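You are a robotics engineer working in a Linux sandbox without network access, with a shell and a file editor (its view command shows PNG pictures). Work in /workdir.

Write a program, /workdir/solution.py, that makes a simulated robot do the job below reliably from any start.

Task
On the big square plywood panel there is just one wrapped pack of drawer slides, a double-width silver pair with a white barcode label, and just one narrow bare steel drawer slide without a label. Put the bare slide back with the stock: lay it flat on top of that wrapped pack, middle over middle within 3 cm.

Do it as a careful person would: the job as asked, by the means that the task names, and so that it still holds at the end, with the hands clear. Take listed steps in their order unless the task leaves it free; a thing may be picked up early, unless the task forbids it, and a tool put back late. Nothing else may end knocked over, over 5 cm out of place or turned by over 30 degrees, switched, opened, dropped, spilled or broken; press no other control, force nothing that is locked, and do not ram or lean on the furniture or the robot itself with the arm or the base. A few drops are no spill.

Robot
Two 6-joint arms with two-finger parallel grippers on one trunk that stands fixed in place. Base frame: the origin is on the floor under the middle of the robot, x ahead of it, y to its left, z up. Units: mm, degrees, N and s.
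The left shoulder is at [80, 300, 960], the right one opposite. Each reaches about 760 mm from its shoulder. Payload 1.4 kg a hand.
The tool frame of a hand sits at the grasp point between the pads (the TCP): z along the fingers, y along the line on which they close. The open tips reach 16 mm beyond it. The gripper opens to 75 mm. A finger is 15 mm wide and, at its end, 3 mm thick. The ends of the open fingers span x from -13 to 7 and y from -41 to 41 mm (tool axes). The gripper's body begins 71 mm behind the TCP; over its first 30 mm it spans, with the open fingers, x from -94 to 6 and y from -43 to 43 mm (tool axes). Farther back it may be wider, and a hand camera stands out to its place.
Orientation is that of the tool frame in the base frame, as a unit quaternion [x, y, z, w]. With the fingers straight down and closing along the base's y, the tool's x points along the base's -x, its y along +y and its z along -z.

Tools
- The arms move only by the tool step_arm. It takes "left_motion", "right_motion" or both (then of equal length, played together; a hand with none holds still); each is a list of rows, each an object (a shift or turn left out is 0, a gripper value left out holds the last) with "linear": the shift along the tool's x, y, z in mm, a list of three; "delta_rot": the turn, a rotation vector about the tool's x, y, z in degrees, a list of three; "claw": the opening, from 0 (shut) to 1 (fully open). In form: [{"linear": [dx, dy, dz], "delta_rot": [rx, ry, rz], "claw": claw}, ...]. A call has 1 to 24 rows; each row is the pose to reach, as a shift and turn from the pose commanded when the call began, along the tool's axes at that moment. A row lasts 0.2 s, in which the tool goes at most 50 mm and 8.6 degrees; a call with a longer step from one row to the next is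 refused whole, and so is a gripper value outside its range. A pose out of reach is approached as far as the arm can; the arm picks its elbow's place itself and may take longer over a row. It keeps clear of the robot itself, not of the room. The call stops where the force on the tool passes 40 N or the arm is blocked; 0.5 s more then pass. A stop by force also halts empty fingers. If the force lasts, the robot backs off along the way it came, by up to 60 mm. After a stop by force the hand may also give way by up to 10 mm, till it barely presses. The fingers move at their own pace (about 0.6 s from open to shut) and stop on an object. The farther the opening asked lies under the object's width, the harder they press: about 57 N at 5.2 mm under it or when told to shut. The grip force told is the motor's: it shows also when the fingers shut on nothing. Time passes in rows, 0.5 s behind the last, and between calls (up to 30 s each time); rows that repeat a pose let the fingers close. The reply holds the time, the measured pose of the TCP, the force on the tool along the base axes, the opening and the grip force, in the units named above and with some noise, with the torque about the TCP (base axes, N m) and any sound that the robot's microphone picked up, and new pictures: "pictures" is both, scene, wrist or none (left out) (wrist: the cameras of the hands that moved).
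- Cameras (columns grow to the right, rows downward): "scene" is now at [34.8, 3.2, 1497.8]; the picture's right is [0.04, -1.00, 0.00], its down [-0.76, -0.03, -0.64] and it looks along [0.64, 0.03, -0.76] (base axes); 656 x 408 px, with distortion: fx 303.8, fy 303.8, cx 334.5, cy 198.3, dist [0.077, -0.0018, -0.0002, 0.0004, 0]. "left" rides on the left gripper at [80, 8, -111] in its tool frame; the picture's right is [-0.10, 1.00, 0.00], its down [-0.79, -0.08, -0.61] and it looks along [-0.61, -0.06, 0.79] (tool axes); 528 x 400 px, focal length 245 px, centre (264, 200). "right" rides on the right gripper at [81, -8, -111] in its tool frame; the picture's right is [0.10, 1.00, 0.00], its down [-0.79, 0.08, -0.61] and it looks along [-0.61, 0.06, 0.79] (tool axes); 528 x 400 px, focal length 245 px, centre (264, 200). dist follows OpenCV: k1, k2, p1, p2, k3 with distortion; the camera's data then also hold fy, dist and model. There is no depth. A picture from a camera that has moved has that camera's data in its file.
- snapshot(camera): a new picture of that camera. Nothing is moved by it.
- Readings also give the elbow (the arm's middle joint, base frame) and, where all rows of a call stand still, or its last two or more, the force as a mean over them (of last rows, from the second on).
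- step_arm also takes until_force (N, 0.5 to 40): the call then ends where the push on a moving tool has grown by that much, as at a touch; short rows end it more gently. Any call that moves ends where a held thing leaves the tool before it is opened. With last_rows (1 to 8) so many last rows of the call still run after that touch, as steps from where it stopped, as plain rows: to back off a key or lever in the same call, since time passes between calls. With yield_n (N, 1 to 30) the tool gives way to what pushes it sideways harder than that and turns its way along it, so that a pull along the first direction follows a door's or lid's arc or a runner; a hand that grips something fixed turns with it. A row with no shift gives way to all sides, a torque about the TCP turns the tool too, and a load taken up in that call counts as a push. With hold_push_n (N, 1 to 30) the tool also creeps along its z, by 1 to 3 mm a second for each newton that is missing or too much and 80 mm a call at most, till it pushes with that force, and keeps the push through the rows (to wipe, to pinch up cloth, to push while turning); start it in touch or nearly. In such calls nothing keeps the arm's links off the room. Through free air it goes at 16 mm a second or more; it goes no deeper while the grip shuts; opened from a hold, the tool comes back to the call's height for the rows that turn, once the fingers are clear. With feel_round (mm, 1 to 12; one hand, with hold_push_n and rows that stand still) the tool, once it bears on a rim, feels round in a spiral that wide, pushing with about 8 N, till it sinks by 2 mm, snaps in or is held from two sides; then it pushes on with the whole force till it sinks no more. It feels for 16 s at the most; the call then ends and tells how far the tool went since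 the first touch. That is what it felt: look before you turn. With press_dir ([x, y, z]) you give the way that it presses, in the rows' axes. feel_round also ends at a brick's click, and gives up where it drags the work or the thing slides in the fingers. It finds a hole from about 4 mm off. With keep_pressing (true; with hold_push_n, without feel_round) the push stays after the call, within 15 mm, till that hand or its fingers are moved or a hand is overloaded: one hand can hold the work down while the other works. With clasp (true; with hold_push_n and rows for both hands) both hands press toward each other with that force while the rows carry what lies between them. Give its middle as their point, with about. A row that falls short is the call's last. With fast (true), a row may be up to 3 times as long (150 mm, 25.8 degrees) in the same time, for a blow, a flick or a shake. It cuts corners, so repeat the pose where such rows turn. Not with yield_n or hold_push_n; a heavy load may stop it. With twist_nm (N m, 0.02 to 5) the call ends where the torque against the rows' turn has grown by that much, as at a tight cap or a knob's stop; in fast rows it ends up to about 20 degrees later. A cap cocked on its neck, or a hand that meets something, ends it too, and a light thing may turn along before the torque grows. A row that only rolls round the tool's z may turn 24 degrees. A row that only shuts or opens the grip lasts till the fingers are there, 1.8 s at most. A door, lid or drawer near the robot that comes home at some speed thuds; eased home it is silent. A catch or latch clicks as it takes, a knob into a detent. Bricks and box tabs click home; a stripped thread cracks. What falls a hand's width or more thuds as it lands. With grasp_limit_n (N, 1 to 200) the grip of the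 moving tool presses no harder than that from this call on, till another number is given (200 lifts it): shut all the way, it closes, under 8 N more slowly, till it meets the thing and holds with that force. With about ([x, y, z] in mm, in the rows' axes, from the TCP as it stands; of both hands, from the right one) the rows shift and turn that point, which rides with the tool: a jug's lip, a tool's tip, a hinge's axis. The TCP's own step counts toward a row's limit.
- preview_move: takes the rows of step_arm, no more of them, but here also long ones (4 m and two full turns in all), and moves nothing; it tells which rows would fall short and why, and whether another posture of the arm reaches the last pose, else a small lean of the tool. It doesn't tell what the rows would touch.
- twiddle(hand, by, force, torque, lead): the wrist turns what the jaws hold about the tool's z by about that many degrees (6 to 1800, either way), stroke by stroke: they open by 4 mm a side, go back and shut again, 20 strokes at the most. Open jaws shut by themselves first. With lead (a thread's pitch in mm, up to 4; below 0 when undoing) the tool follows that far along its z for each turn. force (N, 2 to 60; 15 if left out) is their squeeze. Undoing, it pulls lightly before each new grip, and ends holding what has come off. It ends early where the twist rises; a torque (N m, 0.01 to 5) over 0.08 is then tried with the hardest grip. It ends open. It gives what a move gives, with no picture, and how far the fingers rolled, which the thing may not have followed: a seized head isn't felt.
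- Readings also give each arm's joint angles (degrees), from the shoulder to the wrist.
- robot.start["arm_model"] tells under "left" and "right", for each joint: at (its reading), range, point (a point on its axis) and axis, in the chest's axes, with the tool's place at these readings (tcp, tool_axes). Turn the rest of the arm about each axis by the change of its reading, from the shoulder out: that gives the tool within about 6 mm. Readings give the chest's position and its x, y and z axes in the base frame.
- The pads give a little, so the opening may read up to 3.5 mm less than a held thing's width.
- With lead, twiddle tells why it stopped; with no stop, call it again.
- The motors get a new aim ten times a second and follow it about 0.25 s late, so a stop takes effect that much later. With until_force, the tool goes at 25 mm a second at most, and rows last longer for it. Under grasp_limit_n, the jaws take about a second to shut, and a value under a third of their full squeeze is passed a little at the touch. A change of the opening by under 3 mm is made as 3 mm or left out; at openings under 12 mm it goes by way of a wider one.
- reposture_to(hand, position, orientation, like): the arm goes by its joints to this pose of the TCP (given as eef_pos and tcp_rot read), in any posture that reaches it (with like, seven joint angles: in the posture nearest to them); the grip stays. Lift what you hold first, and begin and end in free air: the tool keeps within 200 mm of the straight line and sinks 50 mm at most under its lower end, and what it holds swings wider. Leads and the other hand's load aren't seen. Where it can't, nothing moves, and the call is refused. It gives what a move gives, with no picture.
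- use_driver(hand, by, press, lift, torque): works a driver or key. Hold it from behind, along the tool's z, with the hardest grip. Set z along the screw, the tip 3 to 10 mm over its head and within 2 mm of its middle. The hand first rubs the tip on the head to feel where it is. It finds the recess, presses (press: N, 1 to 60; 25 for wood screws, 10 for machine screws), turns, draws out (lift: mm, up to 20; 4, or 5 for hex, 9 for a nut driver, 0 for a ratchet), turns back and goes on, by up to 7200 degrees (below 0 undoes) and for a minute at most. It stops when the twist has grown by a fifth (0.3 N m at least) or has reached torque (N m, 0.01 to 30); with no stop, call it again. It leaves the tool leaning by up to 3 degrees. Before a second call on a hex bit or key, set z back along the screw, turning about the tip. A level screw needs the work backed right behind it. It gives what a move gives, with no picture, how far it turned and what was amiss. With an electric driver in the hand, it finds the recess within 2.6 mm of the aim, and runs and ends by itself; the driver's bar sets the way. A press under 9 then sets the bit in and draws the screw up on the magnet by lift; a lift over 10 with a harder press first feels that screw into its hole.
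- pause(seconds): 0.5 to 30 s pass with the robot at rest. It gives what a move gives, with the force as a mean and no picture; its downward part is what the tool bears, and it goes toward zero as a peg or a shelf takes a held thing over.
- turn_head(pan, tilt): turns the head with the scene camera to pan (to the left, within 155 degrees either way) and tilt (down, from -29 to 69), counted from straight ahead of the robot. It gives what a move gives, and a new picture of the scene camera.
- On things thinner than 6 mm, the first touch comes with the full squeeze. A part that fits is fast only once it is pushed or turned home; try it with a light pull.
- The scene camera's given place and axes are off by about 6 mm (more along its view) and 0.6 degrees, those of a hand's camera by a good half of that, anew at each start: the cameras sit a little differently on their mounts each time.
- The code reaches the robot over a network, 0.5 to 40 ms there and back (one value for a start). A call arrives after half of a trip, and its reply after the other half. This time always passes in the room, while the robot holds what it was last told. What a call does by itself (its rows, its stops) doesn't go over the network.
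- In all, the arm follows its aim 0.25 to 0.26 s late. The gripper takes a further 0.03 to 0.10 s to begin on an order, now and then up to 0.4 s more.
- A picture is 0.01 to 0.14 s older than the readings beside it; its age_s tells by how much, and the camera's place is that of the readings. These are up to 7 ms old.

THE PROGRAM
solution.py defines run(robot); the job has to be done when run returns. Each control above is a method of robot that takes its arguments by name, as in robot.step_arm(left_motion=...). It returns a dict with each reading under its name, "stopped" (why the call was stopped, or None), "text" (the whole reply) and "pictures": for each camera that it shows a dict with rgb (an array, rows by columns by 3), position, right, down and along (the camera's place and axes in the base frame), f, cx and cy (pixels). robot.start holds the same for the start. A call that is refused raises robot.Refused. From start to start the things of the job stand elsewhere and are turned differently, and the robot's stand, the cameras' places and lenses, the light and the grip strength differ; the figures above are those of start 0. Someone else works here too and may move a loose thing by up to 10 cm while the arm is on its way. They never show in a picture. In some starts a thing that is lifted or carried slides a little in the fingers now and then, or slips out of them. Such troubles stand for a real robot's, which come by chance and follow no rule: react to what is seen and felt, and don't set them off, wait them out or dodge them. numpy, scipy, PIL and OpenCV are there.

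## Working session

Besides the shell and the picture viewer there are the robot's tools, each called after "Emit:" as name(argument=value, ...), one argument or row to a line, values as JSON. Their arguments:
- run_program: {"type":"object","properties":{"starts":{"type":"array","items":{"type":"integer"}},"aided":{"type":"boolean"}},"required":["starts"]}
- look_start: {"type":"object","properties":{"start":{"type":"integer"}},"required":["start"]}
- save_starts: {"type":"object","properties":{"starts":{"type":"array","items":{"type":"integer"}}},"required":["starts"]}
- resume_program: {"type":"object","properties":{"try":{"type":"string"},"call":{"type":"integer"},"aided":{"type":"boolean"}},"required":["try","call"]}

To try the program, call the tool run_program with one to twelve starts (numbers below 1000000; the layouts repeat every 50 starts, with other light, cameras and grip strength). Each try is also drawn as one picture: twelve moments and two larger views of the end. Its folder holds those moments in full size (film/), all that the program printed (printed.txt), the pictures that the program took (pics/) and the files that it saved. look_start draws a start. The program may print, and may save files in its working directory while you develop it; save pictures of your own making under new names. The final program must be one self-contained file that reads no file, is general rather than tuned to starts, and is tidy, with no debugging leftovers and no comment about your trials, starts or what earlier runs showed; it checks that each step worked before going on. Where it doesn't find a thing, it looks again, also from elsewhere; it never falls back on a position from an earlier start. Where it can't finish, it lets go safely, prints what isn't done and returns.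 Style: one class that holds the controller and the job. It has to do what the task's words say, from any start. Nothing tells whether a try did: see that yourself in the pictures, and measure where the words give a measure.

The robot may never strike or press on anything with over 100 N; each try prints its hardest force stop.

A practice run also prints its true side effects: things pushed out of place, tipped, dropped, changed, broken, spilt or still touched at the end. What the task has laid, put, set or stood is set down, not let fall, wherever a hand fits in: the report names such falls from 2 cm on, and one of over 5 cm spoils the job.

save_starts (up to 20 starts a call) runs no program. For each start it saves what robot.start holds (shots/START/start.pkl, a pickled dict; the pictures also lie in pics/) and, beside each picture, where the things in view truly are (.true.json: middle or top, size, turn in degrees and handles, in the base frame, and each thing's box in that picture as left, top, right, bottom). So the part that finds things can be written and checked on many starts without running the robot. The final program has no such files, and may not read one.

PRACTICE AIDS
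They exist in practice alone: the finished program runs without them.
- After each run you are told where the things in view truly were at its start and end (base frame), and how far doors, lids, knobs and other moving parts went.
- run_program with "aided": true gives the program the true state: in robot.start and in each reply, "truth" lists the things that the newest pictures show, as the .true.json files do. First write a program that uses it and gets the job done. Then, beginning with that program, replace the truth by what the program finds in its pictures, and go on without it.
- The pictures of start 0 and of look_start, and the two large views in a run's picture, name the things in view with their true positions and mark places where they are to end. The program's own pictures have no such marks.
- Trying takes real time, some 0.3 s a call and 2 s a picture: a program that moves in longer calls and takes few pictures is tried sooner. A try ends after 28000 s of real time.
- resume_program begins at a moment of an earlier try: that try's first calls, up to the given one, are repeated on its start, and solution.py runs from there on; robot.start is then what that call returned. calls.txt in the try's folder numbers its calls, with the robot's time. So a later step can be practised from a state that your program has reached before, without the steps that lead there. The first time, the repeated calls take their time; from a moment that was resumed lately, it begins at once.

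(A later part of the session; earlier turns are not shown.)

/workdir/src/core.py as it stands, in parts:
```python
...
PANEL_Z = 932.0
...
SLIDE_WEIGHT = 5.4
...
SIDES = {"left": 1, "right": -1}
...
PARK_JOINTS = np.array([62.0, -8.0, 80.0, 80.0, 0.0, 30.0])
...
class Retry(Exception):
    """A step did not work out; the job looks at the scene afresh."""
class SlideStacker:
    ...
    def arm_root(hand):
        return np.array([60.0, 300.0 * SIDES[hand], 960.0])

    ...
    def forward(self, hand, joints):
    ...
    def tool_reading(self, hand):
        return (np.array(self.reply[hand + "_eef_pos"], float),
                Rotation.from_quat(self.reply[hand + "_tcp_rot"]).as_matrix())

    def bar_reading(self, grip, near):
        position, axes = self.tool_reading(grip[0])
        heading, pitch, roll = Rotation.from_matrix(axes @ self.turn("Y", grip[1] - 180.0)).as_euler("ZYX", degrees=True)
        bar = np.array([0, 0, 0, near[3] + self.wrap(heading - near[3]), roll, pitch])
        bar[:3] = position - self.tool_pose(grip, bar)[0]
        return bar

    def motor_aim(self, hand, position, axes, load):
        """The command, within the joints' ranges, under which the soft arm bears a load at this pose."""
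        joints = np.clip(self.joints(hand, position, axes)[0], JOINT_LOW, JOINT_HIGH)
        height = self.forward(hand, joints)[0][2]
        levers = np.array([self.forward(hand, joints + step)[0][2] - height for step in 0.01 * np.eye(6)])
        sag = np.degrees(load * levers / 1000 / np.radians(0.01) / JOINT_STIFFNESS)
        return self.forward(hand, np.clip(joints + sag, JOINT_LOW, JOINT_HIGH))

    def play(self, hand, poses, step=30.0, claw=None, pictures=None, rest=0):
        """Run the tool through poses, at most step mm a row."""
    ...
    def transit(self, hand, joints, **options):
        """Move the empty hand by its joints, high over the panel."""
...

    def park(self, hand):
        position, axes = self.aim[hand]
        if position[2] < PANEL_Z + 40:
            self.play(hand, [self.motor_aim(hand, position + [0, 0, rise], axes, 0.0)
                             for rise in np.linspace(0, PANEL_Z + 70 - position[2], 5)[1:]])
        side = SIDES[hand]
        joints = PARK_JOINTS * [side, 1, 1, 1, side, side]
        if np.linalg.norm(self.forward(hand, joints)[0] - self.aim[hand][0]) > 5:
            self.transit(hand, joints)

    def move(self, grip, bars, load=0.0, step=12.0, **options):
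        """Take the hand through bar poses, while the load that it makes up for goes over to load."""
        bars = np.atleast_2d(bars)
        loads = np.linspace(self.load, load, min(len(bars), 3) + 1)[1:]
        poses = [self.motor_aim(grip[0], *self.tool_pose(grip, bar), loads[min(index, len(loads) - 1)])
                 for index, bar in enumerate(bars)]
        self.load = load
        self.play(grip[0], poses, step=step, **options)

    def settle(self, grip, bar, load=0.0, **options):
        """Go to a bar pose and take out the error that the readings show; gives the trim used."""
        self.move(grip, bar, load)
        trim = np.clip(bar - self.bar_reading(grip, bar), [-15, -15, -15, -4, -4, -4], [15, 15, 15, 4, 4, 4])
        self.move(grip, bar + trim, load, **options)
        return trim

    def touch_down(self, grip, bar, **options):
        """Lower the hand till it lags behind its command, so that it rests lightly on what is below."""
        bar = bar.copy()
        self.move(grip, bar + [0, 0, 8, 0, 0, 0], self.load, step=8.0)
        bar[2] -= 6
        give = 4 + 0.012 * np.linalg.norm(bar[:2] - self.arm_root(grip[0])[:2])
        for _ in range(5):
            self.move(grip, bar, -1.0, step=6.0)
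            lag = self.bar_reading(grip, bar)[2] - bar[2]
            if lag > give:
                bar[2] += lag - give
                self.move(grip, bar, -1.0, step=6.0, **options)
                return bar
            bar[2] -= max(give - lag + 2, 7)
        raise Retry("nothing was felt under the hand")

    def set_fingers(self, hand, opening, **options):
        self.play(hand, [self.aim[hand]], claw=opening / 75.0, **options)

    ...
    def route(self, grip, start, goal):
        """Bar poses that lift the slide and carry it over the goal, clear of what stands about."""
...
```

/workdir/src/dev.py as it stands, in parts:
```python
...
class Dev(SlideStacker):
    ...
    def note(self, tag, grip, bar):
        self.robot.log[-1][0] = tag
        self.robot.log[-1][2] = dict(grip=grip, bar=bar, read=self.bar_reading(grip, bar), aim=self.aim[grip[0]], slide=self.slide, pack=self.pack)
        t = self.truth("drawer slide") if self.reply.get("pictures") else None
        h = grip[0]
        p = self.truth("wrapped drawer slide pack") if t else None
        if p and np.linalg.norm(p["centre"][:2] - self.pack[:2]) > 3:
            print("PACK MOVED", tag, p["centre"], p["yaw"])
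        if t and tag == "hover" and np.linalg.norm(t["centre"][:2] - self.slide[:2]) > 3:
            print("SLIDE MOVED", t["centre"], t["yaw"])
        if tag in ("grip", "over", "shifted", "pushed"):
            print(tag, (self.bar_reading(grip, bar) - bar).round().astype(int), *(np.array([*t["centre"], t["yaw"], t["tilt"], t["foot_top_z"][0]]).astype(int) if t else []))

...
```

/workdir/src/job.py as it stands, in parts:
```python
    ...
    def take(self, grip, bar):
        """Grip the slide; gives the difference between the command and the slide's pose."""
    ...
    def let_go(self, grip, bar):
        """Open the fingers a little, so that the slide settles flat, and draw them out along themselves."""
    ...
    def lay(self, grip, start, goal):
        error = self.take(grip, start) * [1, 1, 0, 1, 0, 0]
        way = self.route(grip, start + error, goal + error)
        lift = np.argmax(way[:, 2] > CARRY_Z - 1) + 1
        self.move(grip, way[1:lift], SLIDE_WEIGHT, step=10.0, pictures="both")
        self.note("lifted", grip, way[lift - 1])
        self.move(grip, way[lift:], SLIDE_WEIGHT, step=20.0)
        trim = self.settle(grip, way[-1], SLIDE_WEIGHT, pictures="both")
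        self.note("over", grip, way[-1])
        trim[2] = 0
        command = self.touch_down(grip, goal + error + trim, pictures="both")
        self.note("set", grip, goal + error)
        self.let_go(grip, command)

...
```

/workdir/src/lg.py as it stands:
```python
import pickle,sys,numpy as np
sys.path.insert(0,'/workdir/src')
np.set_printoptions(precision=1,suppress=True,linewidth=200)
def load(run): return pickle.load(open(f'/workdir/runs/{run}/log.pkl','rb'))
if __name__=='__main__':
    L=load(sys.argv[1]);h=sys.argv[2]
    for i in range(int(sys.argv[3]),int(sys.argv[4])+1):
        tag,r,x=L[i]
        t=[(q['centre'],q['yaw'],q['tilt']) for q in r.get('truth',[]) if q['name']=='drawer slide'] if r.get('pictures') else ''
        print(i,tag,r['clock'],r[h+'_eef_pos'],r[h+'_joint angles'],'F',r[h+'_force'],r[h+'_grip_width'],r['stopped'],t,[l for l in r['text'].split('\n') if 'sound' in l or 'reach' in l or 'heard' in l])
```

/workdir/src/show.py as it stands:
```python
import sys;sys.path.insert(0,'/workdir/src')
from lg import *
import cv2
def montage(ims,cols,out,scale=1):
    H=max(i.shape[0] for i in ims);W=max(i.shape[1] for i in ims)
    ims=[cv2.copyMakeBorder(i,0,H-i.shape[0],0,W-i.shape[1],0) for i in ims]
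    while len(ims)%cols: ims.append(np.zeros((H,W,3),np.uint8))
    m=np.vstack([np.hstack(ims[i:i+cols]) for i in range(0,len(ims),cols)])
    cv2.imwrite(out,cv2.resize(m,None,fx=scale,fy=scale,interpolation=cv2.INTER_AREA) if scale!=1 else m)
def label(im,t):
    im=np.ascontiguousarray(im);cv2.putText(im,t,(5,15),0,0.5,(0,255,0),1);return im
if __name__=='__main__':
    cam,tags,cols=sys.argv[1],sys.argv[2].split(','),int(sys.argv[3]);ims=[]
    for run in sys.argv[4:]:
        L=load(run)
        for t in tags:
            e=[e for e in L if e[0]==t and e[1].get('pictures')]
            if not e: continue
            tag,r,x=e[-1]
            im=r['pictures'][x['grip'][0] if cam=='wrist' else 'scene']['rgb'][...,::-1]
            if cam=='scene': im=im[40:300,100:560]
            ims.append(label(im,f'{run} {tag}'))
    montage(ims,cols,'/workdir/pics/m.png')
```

View /workdir/pics/m.png

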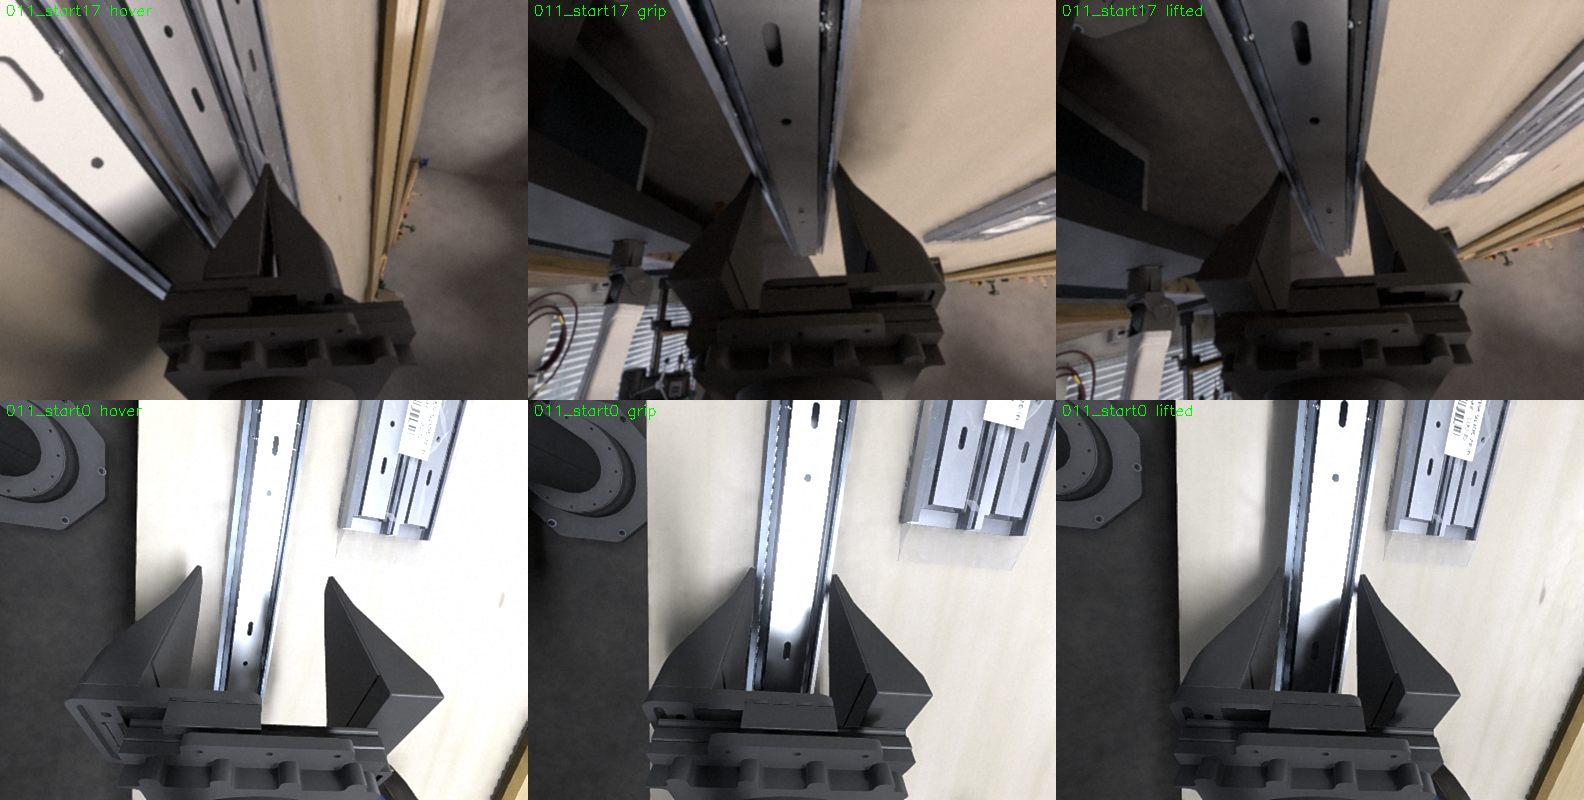

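```bash
cd /workdir; cat > src/exp.py <<'EOF'

class Exp(Dev):
    def lay(self, grip, start, goal):
        error = self.take(grip, start) * [1, 1, 0, 1, 0, 0]
        way = self.route(grip, start + error, goal + error)
        self.move(grip, way[1:], SLIDE_WEIGHT, step=20.0)
        h = grip[0]
        for d in [(0,0,5),(0,0,-5),(5,0,0),(-5,0,0),(0,5,0),(0,-5,0),(0,0,12),(0,0,-12),(12,0,0),(-12,0,0),(0,12,0),(0,-12,0),(1.5,0,0),(0,0,1.5),(0,0,30),(-30,0,0)]:
            for step in (20.0,):
                try:
                    tag = "prep"
                    self.move(grip, way[-3] + [0, 0, 15, 0, 0, 0], SLIDE_WEIGHT, step=30.0)
                    self.move(grip, way[-2:], SLIDE_WEIGHT, step=20.0)
                    p0 = self.tool_reading(h)[0]; t0 = self.reply["clock"]
                    tag = "test"
                    self.move(grip, way[-1] + [*d, 0, 0, 0], SLIDE_WEIGHT, step=step)
                    print(d, "ok lag", round(np.linalg.norm(self.tool_reading(h)[0] - self.aim[h][0])), "moved", self.tool_reading(h)[0] - p0, round(self.reply["clock"] - t0, 1))
                except Retry as e:
                    print(d, tag, str(e)[:60], self.tool_reading(h)[0] - p0, round(self.reply["clock"] - t0, 1))
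        command = self.touch_down(grip, goal + error)
        self.let_go(grip, command)
Dev = Exp
EOF
cat src/core.py src/job.py src/dev.py src/exp.py > solution.py; python -c "import solution"
```

```text
(no output)
```

Emit:
run_program(
  starts=[0,3],
  aided=true,
)

```text
start 0: the program ran to its end; ended at 113 s after 59 calls; force stops 0; side effects: none; picture: runs/012_start0/film.png
truly, at the start (base frame, mm): drawer slide middle [555.0, -196.0, 938.0], turned 90.0 degrees; wrapped drawer slide pack middle [662.0, 108.0, 939.0], turned -88.0 degrees; slide inner rail middle [555.0, -201.0, 942.0], slid to -0.0 (shut 0.0, open 240.0); slide middle rail middle [555.0, -196.0, 936.0], slid to 0.0 (shut 0.0, open 240.0)
truly, at the end (base frame, mm): drawer slide middle [663.0, 107.0, 953.0], turned 99.0 degrees; wrapped drawer slide pack middle [662.0, 108.0, 939.0], turned -88.0 degrees
truly, parts that move: slide inner rail slides from 0 (shut) to 240 (open) mm: -0 at the start, -0 to -0 on the way, 0 at the end; slide middle rail slides from 0 (shut) to 240 (open) mm: 0 at the start, 0 to 0 on the way, 0 at the end
edge 466.0 ERR [-107. -304.] -2.0
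plan 67.0 lay ('right', -25, 0) [-90.   8.] [662. 108. -88.  52.]
grip [ 0 -1 -1 -1  0  1] 552 -196 938 90 0 932
retry: stopped in row 10 (right hand): the held thing left the tool; the commanded pose is now the measured one
edge 466.0 ERR [-105. -305.] -1.0
plan 69.0 lay ('right', -25, 0) [-89.   8.] [662. 108. -88.  52.]
grip [ 1 -1  0 -1 -1  1] 555 -197 938 91 0 932
(0, 0, 5) ok lag 79 moved [-0.5  0.2  3.2] 0.7
(0, 0, -5) ok lag 72 moved [-0.2  1.1  0.5] 0.8
(5, 0, 0) prep stopped in row 2 (right hand): the arm was blocked; the comm [-17.1 -21.4 -17.6] 2.2
(-5, 0, 0) prep stopped in row 4 (right hand): the arm was blocked; the comm [-21.4 -23.7 -19. ] 4.0
(0, 5, 0) prep stopped in row 4 (right hand): the arm was blocked; the comm [-19.3 -24.3 -19.2] 5.8
(0, -5, 0) prep stopped in row 4 (right hand): the arm was blocked; the comm [-18.9 -24.8 -19.4] 7.6
(0, 0, 12) prep stopped in row 4 (right hand): the arm was blocked; the comm [-18.8 -25.5 -19.3] 9.5
(0, 0, -12) prep stopped in row 4 (right hand): the arm was blocked; the comm [-18.  -25.8 -19.8] 11.3
(12, 0, 0) prep stopped in row 4 (right hand): the arm was blocked; the comm [-18.1 -26.5 -19.9] 13.1
(-12, 0, 0) prep stopped in row 4 (right hand): the arm was blocked; the comm [-18.5 -26.8 -19.8] 14.9
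(0, 12, 0) prep stopped in row 4 (right hand): the arm was blocked; the comm [-18.4 -27.6 -20.1] 16.7
(0, -12, 0) prep stopped in row 4 (right hand): the arm was blocked; the comm [-18.2 -27.1 -20.2] 18.5
(1.5, 0, 0) prep stopped in row 4 (right hand): the arm was blocked; the comm [-18.  -27.4 -20.3] 20.4
(0, 0, 1.5) prep stopped in row 4 (right hand): the arm was blocked; the comm [-18.  -27.9 -20.6] 22.2
(0, 0, 30) prep stopped in row 4 (right hand): the arm was blocked; the comm [-18.7 -27.8 -20.6] 24.0
(-30, 0, 0) prep stopped in row 4 (right hand): the arm was blocked; the comm [-18.6 -28.5 -20.9] 25.9
edge 466.0 ERR [ 1. -1.] 7.0

start 3: the program ran to its end; ended at 103 s after 72 calls; force stops 0; side effects: none; picture: runs/012_start3/film.png
truly, at the start (base frame, mm): drawer slide middle [526.0, -129.0, 938.0], turned 90.0 degrees; wrapped drawer slide pack middle [763.0, -21.0, 939.0], turned -80.0 degrees; slide inner rail middle [526.0, -134.0, 942.0], slid to -0.0 (shut 0.0, open 240.0); slide middle rail middle [526.0, -129.0, 936.0], slid to 0.0 (shut 0.0, open 240.0)
truly, at the end (base frame, mm): drawer slide middle [770.0, -32.0, 953.0], turned 99.0 degrees; wrapped drawer slide pack middle [763.0, -21.0, 939.0], turned -80.0 degrees
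truly, parts that move: slide inner rail slides from 0 (shut) to 240 (open) mm: -0 at the start, -0 to -0 on the way, 0 at the end; slide middle rail slides from 0 (shut) to 240 (open) mm: 0 at the start, 0 to 0 on the way, 0 at the end
edge 476.0 ERR [-237. -108.] -10.0
plan 76.0 lay ('right', 30, 0) [90. -4.] [763. -21. 100. -66.]
grip [ 1  0 -2  0 -1 -1] 523 -128 938 90 0 932
(0, 0, 5) ok lag 89 moved [1.5 0.1 4. ] 0.8
(0, 0, -5) test stopped in row 1 (right hand): the arm was blocked; the comm [ -8.4  -4.2 -30.2] 1.3
(5, 0, 0) ok lag 61 moved [6.1 1.8 1.5] 0.7
(-5, 0, 0) prep stopped in row 2 (right hand): the arm was blocked; the comm [-44.7 -18.1 -69.1] 2.3
(0, 5, 0) ok lag 23 moved [-1.   3.6 -1.3] 0.7
(0, -5, 0) test stopped in row 1 (right hand): the arm was blocked; the comm [-10.4  -4.9 -78.2] 1.2
(0, 0, 12) ok lag 26 moved [-0.2  0.4  0.7] 0.7
(0, 0, -12) ok lag 8 moved [ 2.8  0.6 -5.7] 0.8
(12, 0, 0) ok lag 9 moved [12.6  2.2  7.8] 0.7
(-12, 0, 0) ok lag 30 moved [ -7.1  -0.4 -21.1] 0.7
(0, 12, 0) ok lag 14 moved [1.7 8.5 2.6] 0.7
(0, -12, 0) test stopped in row 1 (right hand): the arm was blocked; the comm [ -5.2 -11.6 -73.4] 1.2
(1.5, 0, 0) ok lag 21 moved [ 1.6  0.6 -0.7] 0.7
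(0, 0, 1.5) prep stopped in row 2 (right hand): the held thing left the tool; [ -8.6  -1.5 112. ] 2.8
(0, 0, 30) ok lag 12 moved [-0.1  1.1 17. ] 1.0
(-30, 0, 0) ok lag 16 moved [-24.3   1.8 -19.8] 0.9
edge 476.0 ERR [  7. -11.] -1.0
```

```bash
cd /workdir; python - <<'EOF'
s=open('src/core.py').read()
old=s[s.index("    def park(self, hand):"):s.index("    def move(self, grip, bars")]
new='''    def park(self, hand):
        """Take a hand to its place beside the trunk, out of the camera's view."""
        side = SIDES[hand]
        joints = PARK_JOINTS * [side, 1, 1, 1, side, side]
        home = self.forward(hand, joints)
        position, axes = self.aim[hand]
        if np.linalg.norm(home[0] - position) < 5:
            return
        if position[2] < PANEL_Z + 40:
            self.play(hand, [self.motor_aim(hand, position + [0, 0, rise], axes, 0.0)
                             for rise in np.linspace(0, PANEL_Z + 70 - position[2], 5)[1:]])
        self.transit(hand, joints)
        self.reply = self.robot.reposture_to(hand=hand, position=home[0].tolist(),
                                             orientation=Rotation.from_matrix(home[1]).as_quat().tolist(),
                                             like=self.reply[hand + "_joint angles"])
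        self.aim[hand] = home

'''
s=s.replace(old,new)
old=s[s.index("    def touch_down(self"):s.index("    def set_fingers(")]
new='''    def touch_down(self, grip, bar, **options):
        """Lower the hand till it lags behind its command, so that it rests lightly on what is below."""
        bar = bar.copy()
        self.move(grip, bar + [0, 0, 8, 0, 0, 0], self.load, step=30.0 if self.load else 10.0)
        bar[2] -= 6
        give = 4 + 0.012 * np.linalg.norm(bar[:2] - self.arm_root(grip[0])[:2])
        for _ in range(5):
            self.move(grip, bar, -1.0, step=8.0)
            lag = self.bar_reading(grip, bar)[2] - bar[2]
            if lag > give:
                bar[2] += lag - give
                self.move(grip, bar, -1.0, step=8.0, **options)
                return bar
            bar[2] -= max(give - lag + 2, 7)
        raise Retry("nothing was felt under the hand")

'''
s=s.replace(old,new)
open('src/core.py','w').write(s)
s=open('src/job.py').read()
s=s.replace('''        self.move(grip, way[lift:], SLIDE_WEIGHT, step=20.0)
        trim = self.settle(grip, way[-1], SLIDE_WEIGHT, pictures="both")
        self.note("over", grip, way[-1])
        trim[2] = 0
        command = self.touch_down(grip, goal + error + trim, pictures="both")
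''','''        self.move(grip, way[lift:], SLIDE_WEIGHT, step=30.0, pictures="both")
        self.note("over", grip, way[-1])
        command = self.touch_down(grip, goal + error, pictures="both")
''')
open('src/job.py','w').write(s)
s=open('src/dev.py').read()
s=s.replace('("grip", "over", "shifted", "pushed")','("grip", "set", "pushed")')
open('src/dev.py','w').write(s)
EOF
cat src/core.py src/job.py src/dev.py > solution.py; python -c "import solution"
cat > src/summ.py <<'EOF'
import sys,glob,re;sys.path.insert(0,'/workdir/src')
for d in sorted(glob.glob(f'/workdir/runs/{sys.argv[1]}_*'),key=lambda d:int(d.split('start')[-1])):
    print('==',d.split('/')[-1],' | '.join(open(d+'/printed.txt').read().strip().split('\n'))[:int(sys.argv[2]) if len(sys.argv)>2 else 600])
EOF
```

```text
(no output)
```

Emit:
run_program(
  starts=[6,7,8,9,10,11,13,14,15,18,19,20],
  aided=true,
)

```text
start 6: the program ran to its end; ended at 46 s after 25 calls; force stops 0; side effects: none; picture: runs/013_start6/film.png
truly, at the start (base frame, mm): drawer slide middle [421.0, -123.0, 938.0], turned 90.0 degrees; wrapped drawer slide pack middle [562.0, -71.0, 939.0], turned -85.0 degrees; tape measure middle [600.0, -450.0, 965.0], turned 90.0 degrees; slide inner rail middle [421.0, -128.0, 942.0], slid to -0.0 (shut 0.0, open 240.0); slide middle rail middle [421.0, -123.0, 936.0], slid to -0.0 (shut 0.0, open 240.0)
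truly, at the end (base frame, mm): drawer slide middle [550.0, -76.0, 953.0], turned 95.0 degrees; wrapped drawer slide pack middle [562.0, -71.0, 939.0], turned -85.0 degrees; tape measure middle [600.0, -450.0, 965.0], turned 90.0 degrees
truly, parts that move: slide inner rail slides from 0 (shut) to 240 (open) mm: -0 at the start, -0 to -0 on the way, 0 at the end; slide middle rail slides from 0 (shut) to 240 (open) mm: -0 at the start, -0 to -0 on the way, 0 at the end
edge 326.0 ERR [-141.  -52.] -5.0
plan 14.0 lay ('right', -20, 0) [-90.   0.] [562. -71. -85.  16.]
grip [-4  1 -5  0 -1  1] 416 -123 938 90 0 932
set [-5 -4 -5  0 -1  0] 548 -76 960 95 17 947
edge 326.0 ERR [-12.  -5.] 0.0

start 7: the program ran to its end; ended at 110 s after 54 calls; force stops 0; side effects: none; picture: runs/013_start7/film.png
truly, at the start (base frame, mm): drawer slide middle [467.0, -38.0, 938.0], turned 90.0 degrees; wrapped drawer slide pack middle [648.0, 205.0, 939.0], turned 95.0 degrees; slide middle rail middle [467.0, -38.0, 936.0], slid to -0.0 (shut 0.0, open 240.0); slide inner rail middle [467.0, -43.0, 942.0], slid to -0.0 (shut 0.0, open 240.0); tape measure middle [600.0, -200.0, 965.0], turned 90.0 degrees
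truly, at the end (base frame, mm): drawer slide middle [649.0, 199.0, 953.0], turned 95.0 degrees; wrapped drawer slide pack middle [648.0, 205.0, 939.0], turned 95.0 degrees
truly, parts that move: slide middle rail slides from 0 (shut) to 240 (open) mm: -0 at the start, -0 to -0 on the way, 0 at the end; slide inner rail slides from 0 (shut) to 240 (open) mm: -0 at the start, -0 to -0 on the way, 0 at the end
edge 316.0 ERR [-181. -243.] -5.0
plan 27.0 lay ('left', 35, 0) [-90.   0.] [648. 205. -85.  28.]
grip [2 1 8 0 0 0] 469 -38 938 90 0 932
retry: stopped in row 12 (left hand): the held thing left the tool; the commanded pose is now the measured one
edge 316.0 ERR [-176. -239.] -5.0
plan 29.0 lay ('left', 35, 0) [-90.   4.] [648. 205. -85.  28.]
grip [-2  0  6  0 -1 -1] 470 -33 938 90 0 932
retry: stopped in row 12 (left hand): the held thing left the tool; the commanded pose is now the measured one
edge 316.0 ERR [-178. -236.] -5.0
plan 27.0 lay ('left', 35, 0) [-90.   0.] [648. 205. -85.  28.]
grip [ 3 -1  7  0  1 -1] 474 -30 938 90 0 932
set [0 1 8 0 1 0] 645 198 963 95 27 947
edge 316.0 ERR [ 1. -6.] 0.0

start 8: the program ran to its end; ended at 51 s after 24 calls; force stops 0; side effects: none; picture: runs/013_start8/film.png
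truly, at the start (base frame, mm): drawer slide middle [390.0, -105.0, 938.0], turned 90.0 degrees; wrapped drawer slide pack middle [637.0, 220.0, 939.0], turned -86.0 degrees; slide inner rail middle [390.0, -110.0, 942.0], slid to -0.0 (shut 0.0, open 240.0); slide middle rail middle [390.0, -105.0, 936.0], slid to 0.0 (shut 0.0, open 240.0); tape measure middle [600.0, -300.0, 965.0], turned 90.0 degrees
truly, at the end (base frame, mm): drawer slide middle [635.0, 204.0, 953.0], turned 93.0 degrees; wrapped drawer slide pack middle [637.0, 220.0, 939.0], turned -86.0 degrees
truly, parts that move: slide inner rail slides from 0 (shut) to 240 (open) mm: -0 at the start, -0 to -0 on the way, 0 at the end; slide middle rail slides from 0 (shut) to 240 (open) mm: 0 at the start, 0 to 0 on the way, 0 at the end
edge 332.0 ERR [-247. -325.] -4.0
plan 23.0 lay ('left', 30, 0) [-90.   0.] [637. 220. -86.  26.]
grip [ 1 -2 15  0  0 -1] 395 -105 938 90 0 932
set [ 3  1 16  0  1  0] 634 203 962 93 24 947
edge 332.0 ERR [ -2. -16.] -1.0

start 9: the program ran to its end; ended at 46 s after 25 calls; force stops 0; side effects: none; picture: runs/013_start9/film.png
truly, at the start (base frame, mm): drawer slide middle [430.0, -215.0, 938.0], turned 90.0 degrees; wrapped drawer slide pack middle [588.0, -4.0, 939.0], turned -81.0 degrees; slide inner rail middle [430.0, -220.0, 942.0], slid to -0.0 (shut 0.0, open 240.0); slide middle rail middle [430.0, -215.0, 936.0], slid to -0.0 (shut 0.0, open 240.0); tape measure middle [650.0, -400.0, 965.0], turned 90.0 degrees
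truly, at the end (base frame, mm): drawer slide middle [581.0, -4.0, 953.0], turned 101.0 degrees; wrapped drawer slide pack middle [588.0, -4.0, 939.0], turned -81.0 degrees
truly, parts that move: slide inner rail slides from 0 (shut) to 240 (open) mm: -0 at the start, -0 to -0 on the way, 0 at the end; slide middle rail slides from 0 (shut) to 240 (open) mm: -0 at the start, -0 to -0 on the way, 0 at the end
edge 371.0 ERR [-158. -211.] -9.0
plan 21.0 lay ('right', -20, 0) [-90.   0.] [588.  -4. -81.  28.]
grip [-2  1 -2 -1 -1  1] 425 -216 938 92 0 932
set [-4  0  2  0  0  1] 574 -5 965 100 29 947
edge 371.0 ERR [-7.  0.] 2.0

start 10: the program ran to its end; ended at 49 s after 25 calls; force stops 0; side effects: none; picture: runs/013_start10/film.png
truly, at the start (base frame, mm): drawer slide middle [370.0, -248.0, 938.0], turned 90.0 degrees; wrapped drawer slide pack middle [529.0, 77.0, 939.0], turned 97.0 degrees; slide inner rail middle [370.0, -253.0, 942.0], slid to -0.0 (shut 0.0, open 240.0); slide middle rail middle [370.0, -248.0, 936.0], slid to -0.0 (shut 0.0, open 240.0); tape measure middle [600.0, -400.0, 965.0], turned 90.0 degrees
truly, at the end (base frame, mm): drawer slide middle [530.0, 76.0, 953.0], turned 100.0 degrees; wrapped drawer slide pack middle [529.0, 77.0, 939.0], turned 97.0 degrees; tape measure middle [600.0, -400.0, 965.0], turned 90.0 degrees
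truly, parts that move: slide inner rail slides from 0 (shut) to 240 (open) mm: -0 at the start, -0 to -0 on the way, 0 at the end; slide middle rail slides from 0 (shut) to 240 (open) mm: -0 at the start, -0 to -0 on the way, 0 at the end
edge 316.0 ERR [-159. -325.] -7.0
plan 22.0 lay ('right', 35, 0) [90.  0.] [529.  77.  97. -24.]
grip [-1 -1  0 -1  1  0] 371 -247 938 92 0 932
set [-1  2  7  0  0 -1] 526 75 963 100 25 948
edge 316.0 ERR [ 1. -1.] 3.0

start 11: the program ran to its end; ended at 89 s after 48 calls; force stops 0; side effects: none; picture: runs/013_start11/film.png
truly, at the start (base frame, mm): drawer slide middle [357.0, -219.0, 938.0], turned 90.0 degrees; wrapped drawer slide pack middle [522.0, 184.0, 939.0], turned -85.0 degrees; slide inner rail middle [357.0, -224.0, 942.0], slid to -0.0 (shut 0.0, open 240.0); slide middle rail middle [357.0, -219.0, 936.0], slid to -0.0 (shut 0.0, open 240.0); tape measure middle [600.0, -350.0, 965.0], turned 90.0 degrees
truly, at the end (base frame, mm): drawer slide middle [521.0, 182.0, 953.0], turned 96.0 degrees; wrapped drawer slide pack middle [522.0, 184.0, 939.0], turned -85.0 degrees; tape measure middle [600.0, -350.0, 965.0], turned 90.0 degrees
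truly, parts that move: slide inner rail slides from 0 (shut) to 240 (open) mm: -0 at the start, -0 to -0 on the way, 0 at the end; slide middle rail slides from 0 (shut) to 240 (open) mm: -0 at the start, -0 to -0 on the way, 0 at the end
edge 311.0 ERR [-165. -403.] -5.0
plan 32.0 shift ('right', 0, 0) [90.  0.] [ 357. -159.   90.    0.]
grip [ 1  1 -1 -1  0  0] 360 -219 938 91 0 932
edge 311.0 ERR [-161. -343.] -4.0
plan 8.0 lay ('left', 35, 0) [-89.   0.] [522. 184. -85.   4.]
grip [3 0 7 0 1 0] 365 -159 938 91 0 932
set [-3  2  0  0  1  0] 521 182 954 96 3 947
edge 309.0 ERR [-1. -2.] 1.0

start 13: the program ran to its end; ended at 49 s after 25 calls; force stops 0; side effects: none; picture: runs/013_start13/film.png
truly, at the start (base frame, mm): drawer slide middle [366.0, -206.0, 938.0], turned 90.0 degrees; wrapped drawer slide pack middle [572.0, 84.0, 939.0], turned 103.0 degrees; slide inner rail middle [366.0, -211.0, 942.0], slid to -0.0 (shut 0.0, open 240.0); slide middle rail middle [366.0, -206.0, 936.0], slid to -0.0 (shut 0.0, open 240.0); tape measure middle [600.0, -400.0, 965.0], turned 90.0 degrees
truly, at the end (base frame, mm): drawer slide middle [560.0, 88.0, 953.0], turned 100.0 degrees; wrapped drawer slide pack middle [572.0, 84.0, 939.0], turned 103.0 degrees; tape measure middle [600.0, -400.0, 965.0], turned 90.0 degrees
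truly, parts that move: slide inner rail slides from 0 (shut) to 240 (open) mm: -0 at the start, -0 to -0 on the way, 0 at the end; slide middle rail slides from 0 (shut) to 240 (open) mm: -0 at the start, -0 to -0 on the way, 0 at the end
edge 319.0 ERR [-206. -290.] -13.0
plan 28.0 lay ('right', -25, 0) [-90.   0.] [572.  84. -77.  34.]
grip [-4  1 -5  0 -1  1] 363 -205 938 87 0 932
set [ -3  -2 -10   1   0   0] 552 86 967 100 35 947
edge 319.0 ERR [-12.   4.] -3.0

start 14: the program ran to its end; ended at 47 s after 25 calls; force stops 0; side effects: none; picture: runs/013_start14/film.png
truly, at the start (base frame, mm): drawer slide middle [375.0, 135.0, 938.0], turned 90.0 degrees; wrapped drawer slide pack middle [611.0, 164.0, 939.0], turned 81.0 degrees; slide middle rail middle [375.0, 135.0, 936.0], slid to -0.0 (shut 0.0, open 240.0); slide inner rail middle [375.0, 130.0, 942.0], slid to -0.0 (shut 0.0, open 240.0)
truly, at the end (base frame, mm): drawer slide middle [604.0, 166.0, 953.0], turned 83.0 degrees; wrapped drawer slide pack middle [611.0, 164.0, 939.0], turned 81.0 degrees
truly, parts that move: slide middle rail slides from 0 (shut) to 240 (open) mm: -0 at the start, -0 to -0 on the way, 0 at the end; slide inner rail slides from 0 (shut) to 240 (open) mm: -0 at the start, -0 to -0 on the way, 0 at the end
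edge 318.0 ERR [-236.  -29.] 9.0
plan 19.0 lay ('left', 10, 0) [-90.   0.] [611. 164. -99.  26.]
grip [ 3 -1  0 -1  1  0] 375 135 938 90 0 932
set [-5  1  5  0  0  0] 603 166 962 83 26 947
edge 318.0 ERR [-7.  2.] 2.0

start 15: the program ran to its end; ended at 51 s after 25 calls; force stops 0; side effects: none; picture: runs/013_start15/film.png
truly, at the start (base frame, mm): drawer slide middle [404.0, -227.0, 938.0], turned 90.0 degrees; wrapped drawer slide pack middle [554.0, 116.0, 939.0], turned 90.0 degrees; slide inner rail middle [404.0, -232.0, 942.0], slid to -0.0 (shut 0.0, open 240.0); slide middle rail middle [404.0, -227.0, 936.0], slid to -0.0 (shut 0.0, open 240.0); tape measure middle [600.0, -350.0, 965.0], turned 90.0 degrees
truly, at the end (base frame, mm): drawer slide middle [550.0, 123.0, 953.0], turned 90.0 degrees; wrapped drawer slide pack middle [554.0, 116.0, 939.0], turned 90.0 degrees; tape measure middle [600.0, -350.0, 965.0], turned 90.0 degrees
truly, parts that move: slide inner rail slides from 0 (shut) to 240 (open) mm: -0 at the start, -0 to -0 on the way, 0 at the end; slide middle rail slides from 0 (shut) to 240 (open) mm: -0 at the start, -0 to -0 on the way, 0 at the end
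edge 319.0 ERR [-150. -343.] 0.0
plan 30.0 lay ('right', 35, 0) [90.  0.] [554. 116.  90. -34.]
grip [ 5  0  2  0 -1  0] 406 -227 938 90 0 932
set [-5  2  5  1 -1  0] 543 122 967 90 35 947
edge 319.0 ERR [-4.  7.] 0.0

start 18: the program ran to its end; ended at 133 s after 67 calls; force stops 0; side effects: drawer slide was let fall 5 cm into its place; picture: runs/013_start18/film.png
truly, at the start (base frame, mm): drawer slide middle [422.0, -39.0, 938.0], turned 90.0 degrees; wrapped drawer slide pack middle [564.0, -2.0, 939.0], turned 91.0 degrees; slide middle rail middle [422.0, -39.0, 936.0], slid to -0.0 (shut 0.0, open 240.0); slide inner rail middle [422.0, -44.0, 942.0], slid to -0.0 (shut 0.0, open 240.0); tape measure middle [600.0, -400.0, 965.0], turned 90.0 degrees
truly, at the end (base frame, mm): drawer slide middle [487.0, -15.0, 938.0], turned 91.0 degrees; wrapped drawer slide pack middle [565.0, -2.0, 939.0], turned 91.0 degrees; tape measure middle [600.0, -400.0, 965.0], turned 90.0 degrees
truly, parts that move: slide middle rail slides from 0 (shut) to 240 (open) mm: -0 at the start, -0 to 0.2 on the way, -0 at the end; slide inner rail slides from 0 (shut) to 240 (open) mm: -0 at the start, -0 to 0.2 on the way, -0 at the end
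edge 317.0 ERR [-142.  -37.] -1.0
plan 20.0 lay ('left', 35, 0) [-90.   0.] [564.  -2. -89.  22.]
grip [-1 -2 -4  0  0 -1] 415 -40 938 90 0 932
retry: stopped in row 8 (left hand): the held thing left the tool; the commanded pose is now the measured one
edge 317.0 ERR [-68. -14.] 0.0
plan 24.0 lay ('right', 35, 0) [91. -4.] [564.  -2.  91. -22.]
grip [ 5  0 16  0 -1 -1] 492 -16 946 91 20 932
retry: the fingers missed the slide
edge 317.0 ERR [-72. -14.] 0.0
plan 24.0 lay ('right', 35, 0) [91. -4.] [564.  -2.  91. -22.]
grip [ 6  2 15  1 -2 -1] 490 -16 946 91 20 932
retry: the fingers missed the slide
edge 317.0 ERR [-78. -14.] 0.0
plan 21.0 lay ('right', 35, 0) [91.  0.] [564.  -2.  91. -22.]
grip [ 4 -1 16  0 -1 -1] 486 -16 938 91 0 932
retry: the fingers missed the slide

start 19: the program ran to its end; ended at 49 s after 24 calls; force stops 0; side effects: none; picture: runs/013_start19/film.png
truly, at the start (base frame, mm): drawer slide middle [368.0, -138.0, 938.0], turned 90.0 degrees; wrapped drawer slide pack middle [581.0, 52.0, 939.0], turned -77.0 degrees; slide inner rail middle [368.0, -143.0, 942.0], slid to -0.0 (shut 0.0, open 240.0); slide middle rail middle [368.0, -138.0, 936.0], slid to -0.0 (shut 0.0, open 240.0); tape measure middle [600.0, -400.0, 965.0], turned 90.0 degrees
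truly, at the end (base frame, mm): drawer slide middle [583.0, 44.0, 953.0], turned 102.0 degrees; wrapped drawer slide pack middle [581.0, 52.0, 939.0], turned -77.0 degrees; tape measure middle [600.0, -400.0, 965.0], turned 90.0 degrees
truly, parts that move: slide inner rail slides from 0 (shut) to 240 (open) mm: -0 at the start, -0 to -0 on the way, 0 at the end; slide middle rail slides from 0 (shut) to 240 (open) mm: -0 at the start, -0 to -0 on the way, 0 at the end
edge 318.0 ERR [-213. -190.] -13.0
plan 17.0 lay ('left', 35, 0) [-90.   0.] [581.  52. -77.  16.]
grip [ 3 -2 13  0  0 -1] 376 -138 938 90 0 932
set [-1 -1 11  0  1 -1] 582 43 960 102 16 947
edge 318.0 ERR [ 2. -8.] -1.0

start 20: the program ran to its end; ended at 52 s after 24 calls; force stops 0; side effects: none; picture: runs/013_start20/film.png
truly, at the start (base frame, mm): drawer slide middle [428.0, -127.0, 938.0], turned 90.0 degrees; wrapped drawer slide pack middle [656.0, 191.0, 939.0], turned -72.0 degrees; slide inner rail middle [428.0, -132.0, 942.0], slid to -0.0 (shut 0.0, open 240.0); slide middle rail middle [428.0, -127.0, 936.0], slid to 0.0 (shut 0.0, open 240.0); tape measure middle [600.0, -300.0, 965.0], turned 90.0 degrees
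truly, at the end (base frame, mm): drawer slide middle [652.0, 185.0, 953.0], turned 108.0 degrees; wrapped drawer slide pack middle [656.0, 191.0, 939.0], turned -72.0 degrees
truly, parts that move: slide inner rail slides from 0 (shut) to 240 (open) mm: -0 at the start, -0 to -0 on the way, 0 at the end; slide middle rail slides from 0 (shut) to 240 (open) mm: 0 at the start, 0 to 0 on the way, 0 at the end
edge 316.0 ERR [-228. -318.] -18.0
plan 36.0 lay ('left', 35, 0) [-90.   4.] [656. 191. -72.  26.]
grip [-1  0  4  0 -1  0] 428 -127 938 90 0 932
set [-2 -1  9  0  1  0] 652 185 962 108 24 947
edge 316.0 ERR [-4. -6.] 0.0
```

```bash
cd /workdir; python - <<'EOF'
import sys;sys.path.insert(0,'/workdir/src')
from show import *
ims=[]
for run in ('013_start7','013_start18','013_start8','013_start19','013_start20','013_start11','011_start17','012_start0'):
    L=load(run)
    for i,(tag,r,x) in enumerate(L):
        if tag=='grip' and abs(r[x['grip'][0]+'_grip_width']-45)<3.5 and x['grip'][2]==0 and x['grip'][1]!=0:
            h=x['grip'][0]
            nxt=[e[1] for e in L[i+1:i+3]]
            slip=any(e.get('stopped') for e in nxt)
            im=r['pictures'][h]['rgb'][100:260,184:344,::-1]
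            im=(255*(im/255.)**0.6).astype(np.uint8)
            ims.append(label(cv2.resize(im,None,fx=2.4,fy=2.4,interpolation=cv2.INTER_CUBIC),f"{run} l{x['grip'][1]} r{x['bar'][4]:.0f} w{r[h+'_grip_width']} {'SLIP' if slip else ''}"))
            print(run,i,slip,r[h+'_finger_force'],[(e[h+'_grip_width'],e[h+'_finger_force'],e['clock']) for e in [r]+nxt],[l for e in nxt for l in e['text'].split('\n') if 'sound' in l or 'heard' in l])
montage(ims,4,'pics/m.png')
EOF
```

```text
013_start7 13 True 53.1 [(44.9, 53.1, 26.1), (0.0, 23.0, 29.2), (75.1, 0.1, 30.4)] []
013_start7 28 True 53.1 [(44.7, 53.1, 55.8), (0.0, 41.4, 59.0), (74.2, 0.2, 60.2)] []
013_start7 43 False 52.7 [(44.9, 52.7, 85.8), (44.7, 52.9, 88.9), (44.7, 52.3, 92.9)] []
013_start18 14 True 59.7 [(44.9, 59.7, 27.2), (44.7, 58.9, 30.0), (0.0, 46.1, 32.3)] []
013_start8 13 False 58.6 [(44.9, 58.6, 25.8), (44.9, 58.3, 28.8), (44.7, 57.8, 34.3)] []
013_start19 13 False 54.7 [(44.9, 54.7, 25.7), (44.9, 54.7, 28.7), (44.9, 54.9, 32.7)] []
013_start20 13 False 58.8 [(44.7, 58.8, 27.2), (44.7, 58.4, 30.5), (44.4, 57.3, 35.7)] []
013_start11 36 False 56.4 [(45.1, 56.4, 63.1), (44.8, 54.8, 66.1), (44.8, 54.8, 71.1)] []
011_start17 49 True 53.1 [(44.8, 53.1, 92.9), (44.8, 52.3, 95.7), (0.0, 41.2, 98.9)] []
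012_start0 14 True 56.9 [(45.9, 56.9, 27.6), (0.0, 43.3, 31.0), (0.0, 44.3, 31.7)] []
012_start0 29 False 56.7 [(45.6, 56.7, 56.7), (44.4, 50.3, 62.1), (44.4, 50.2, 63.5)] []
```

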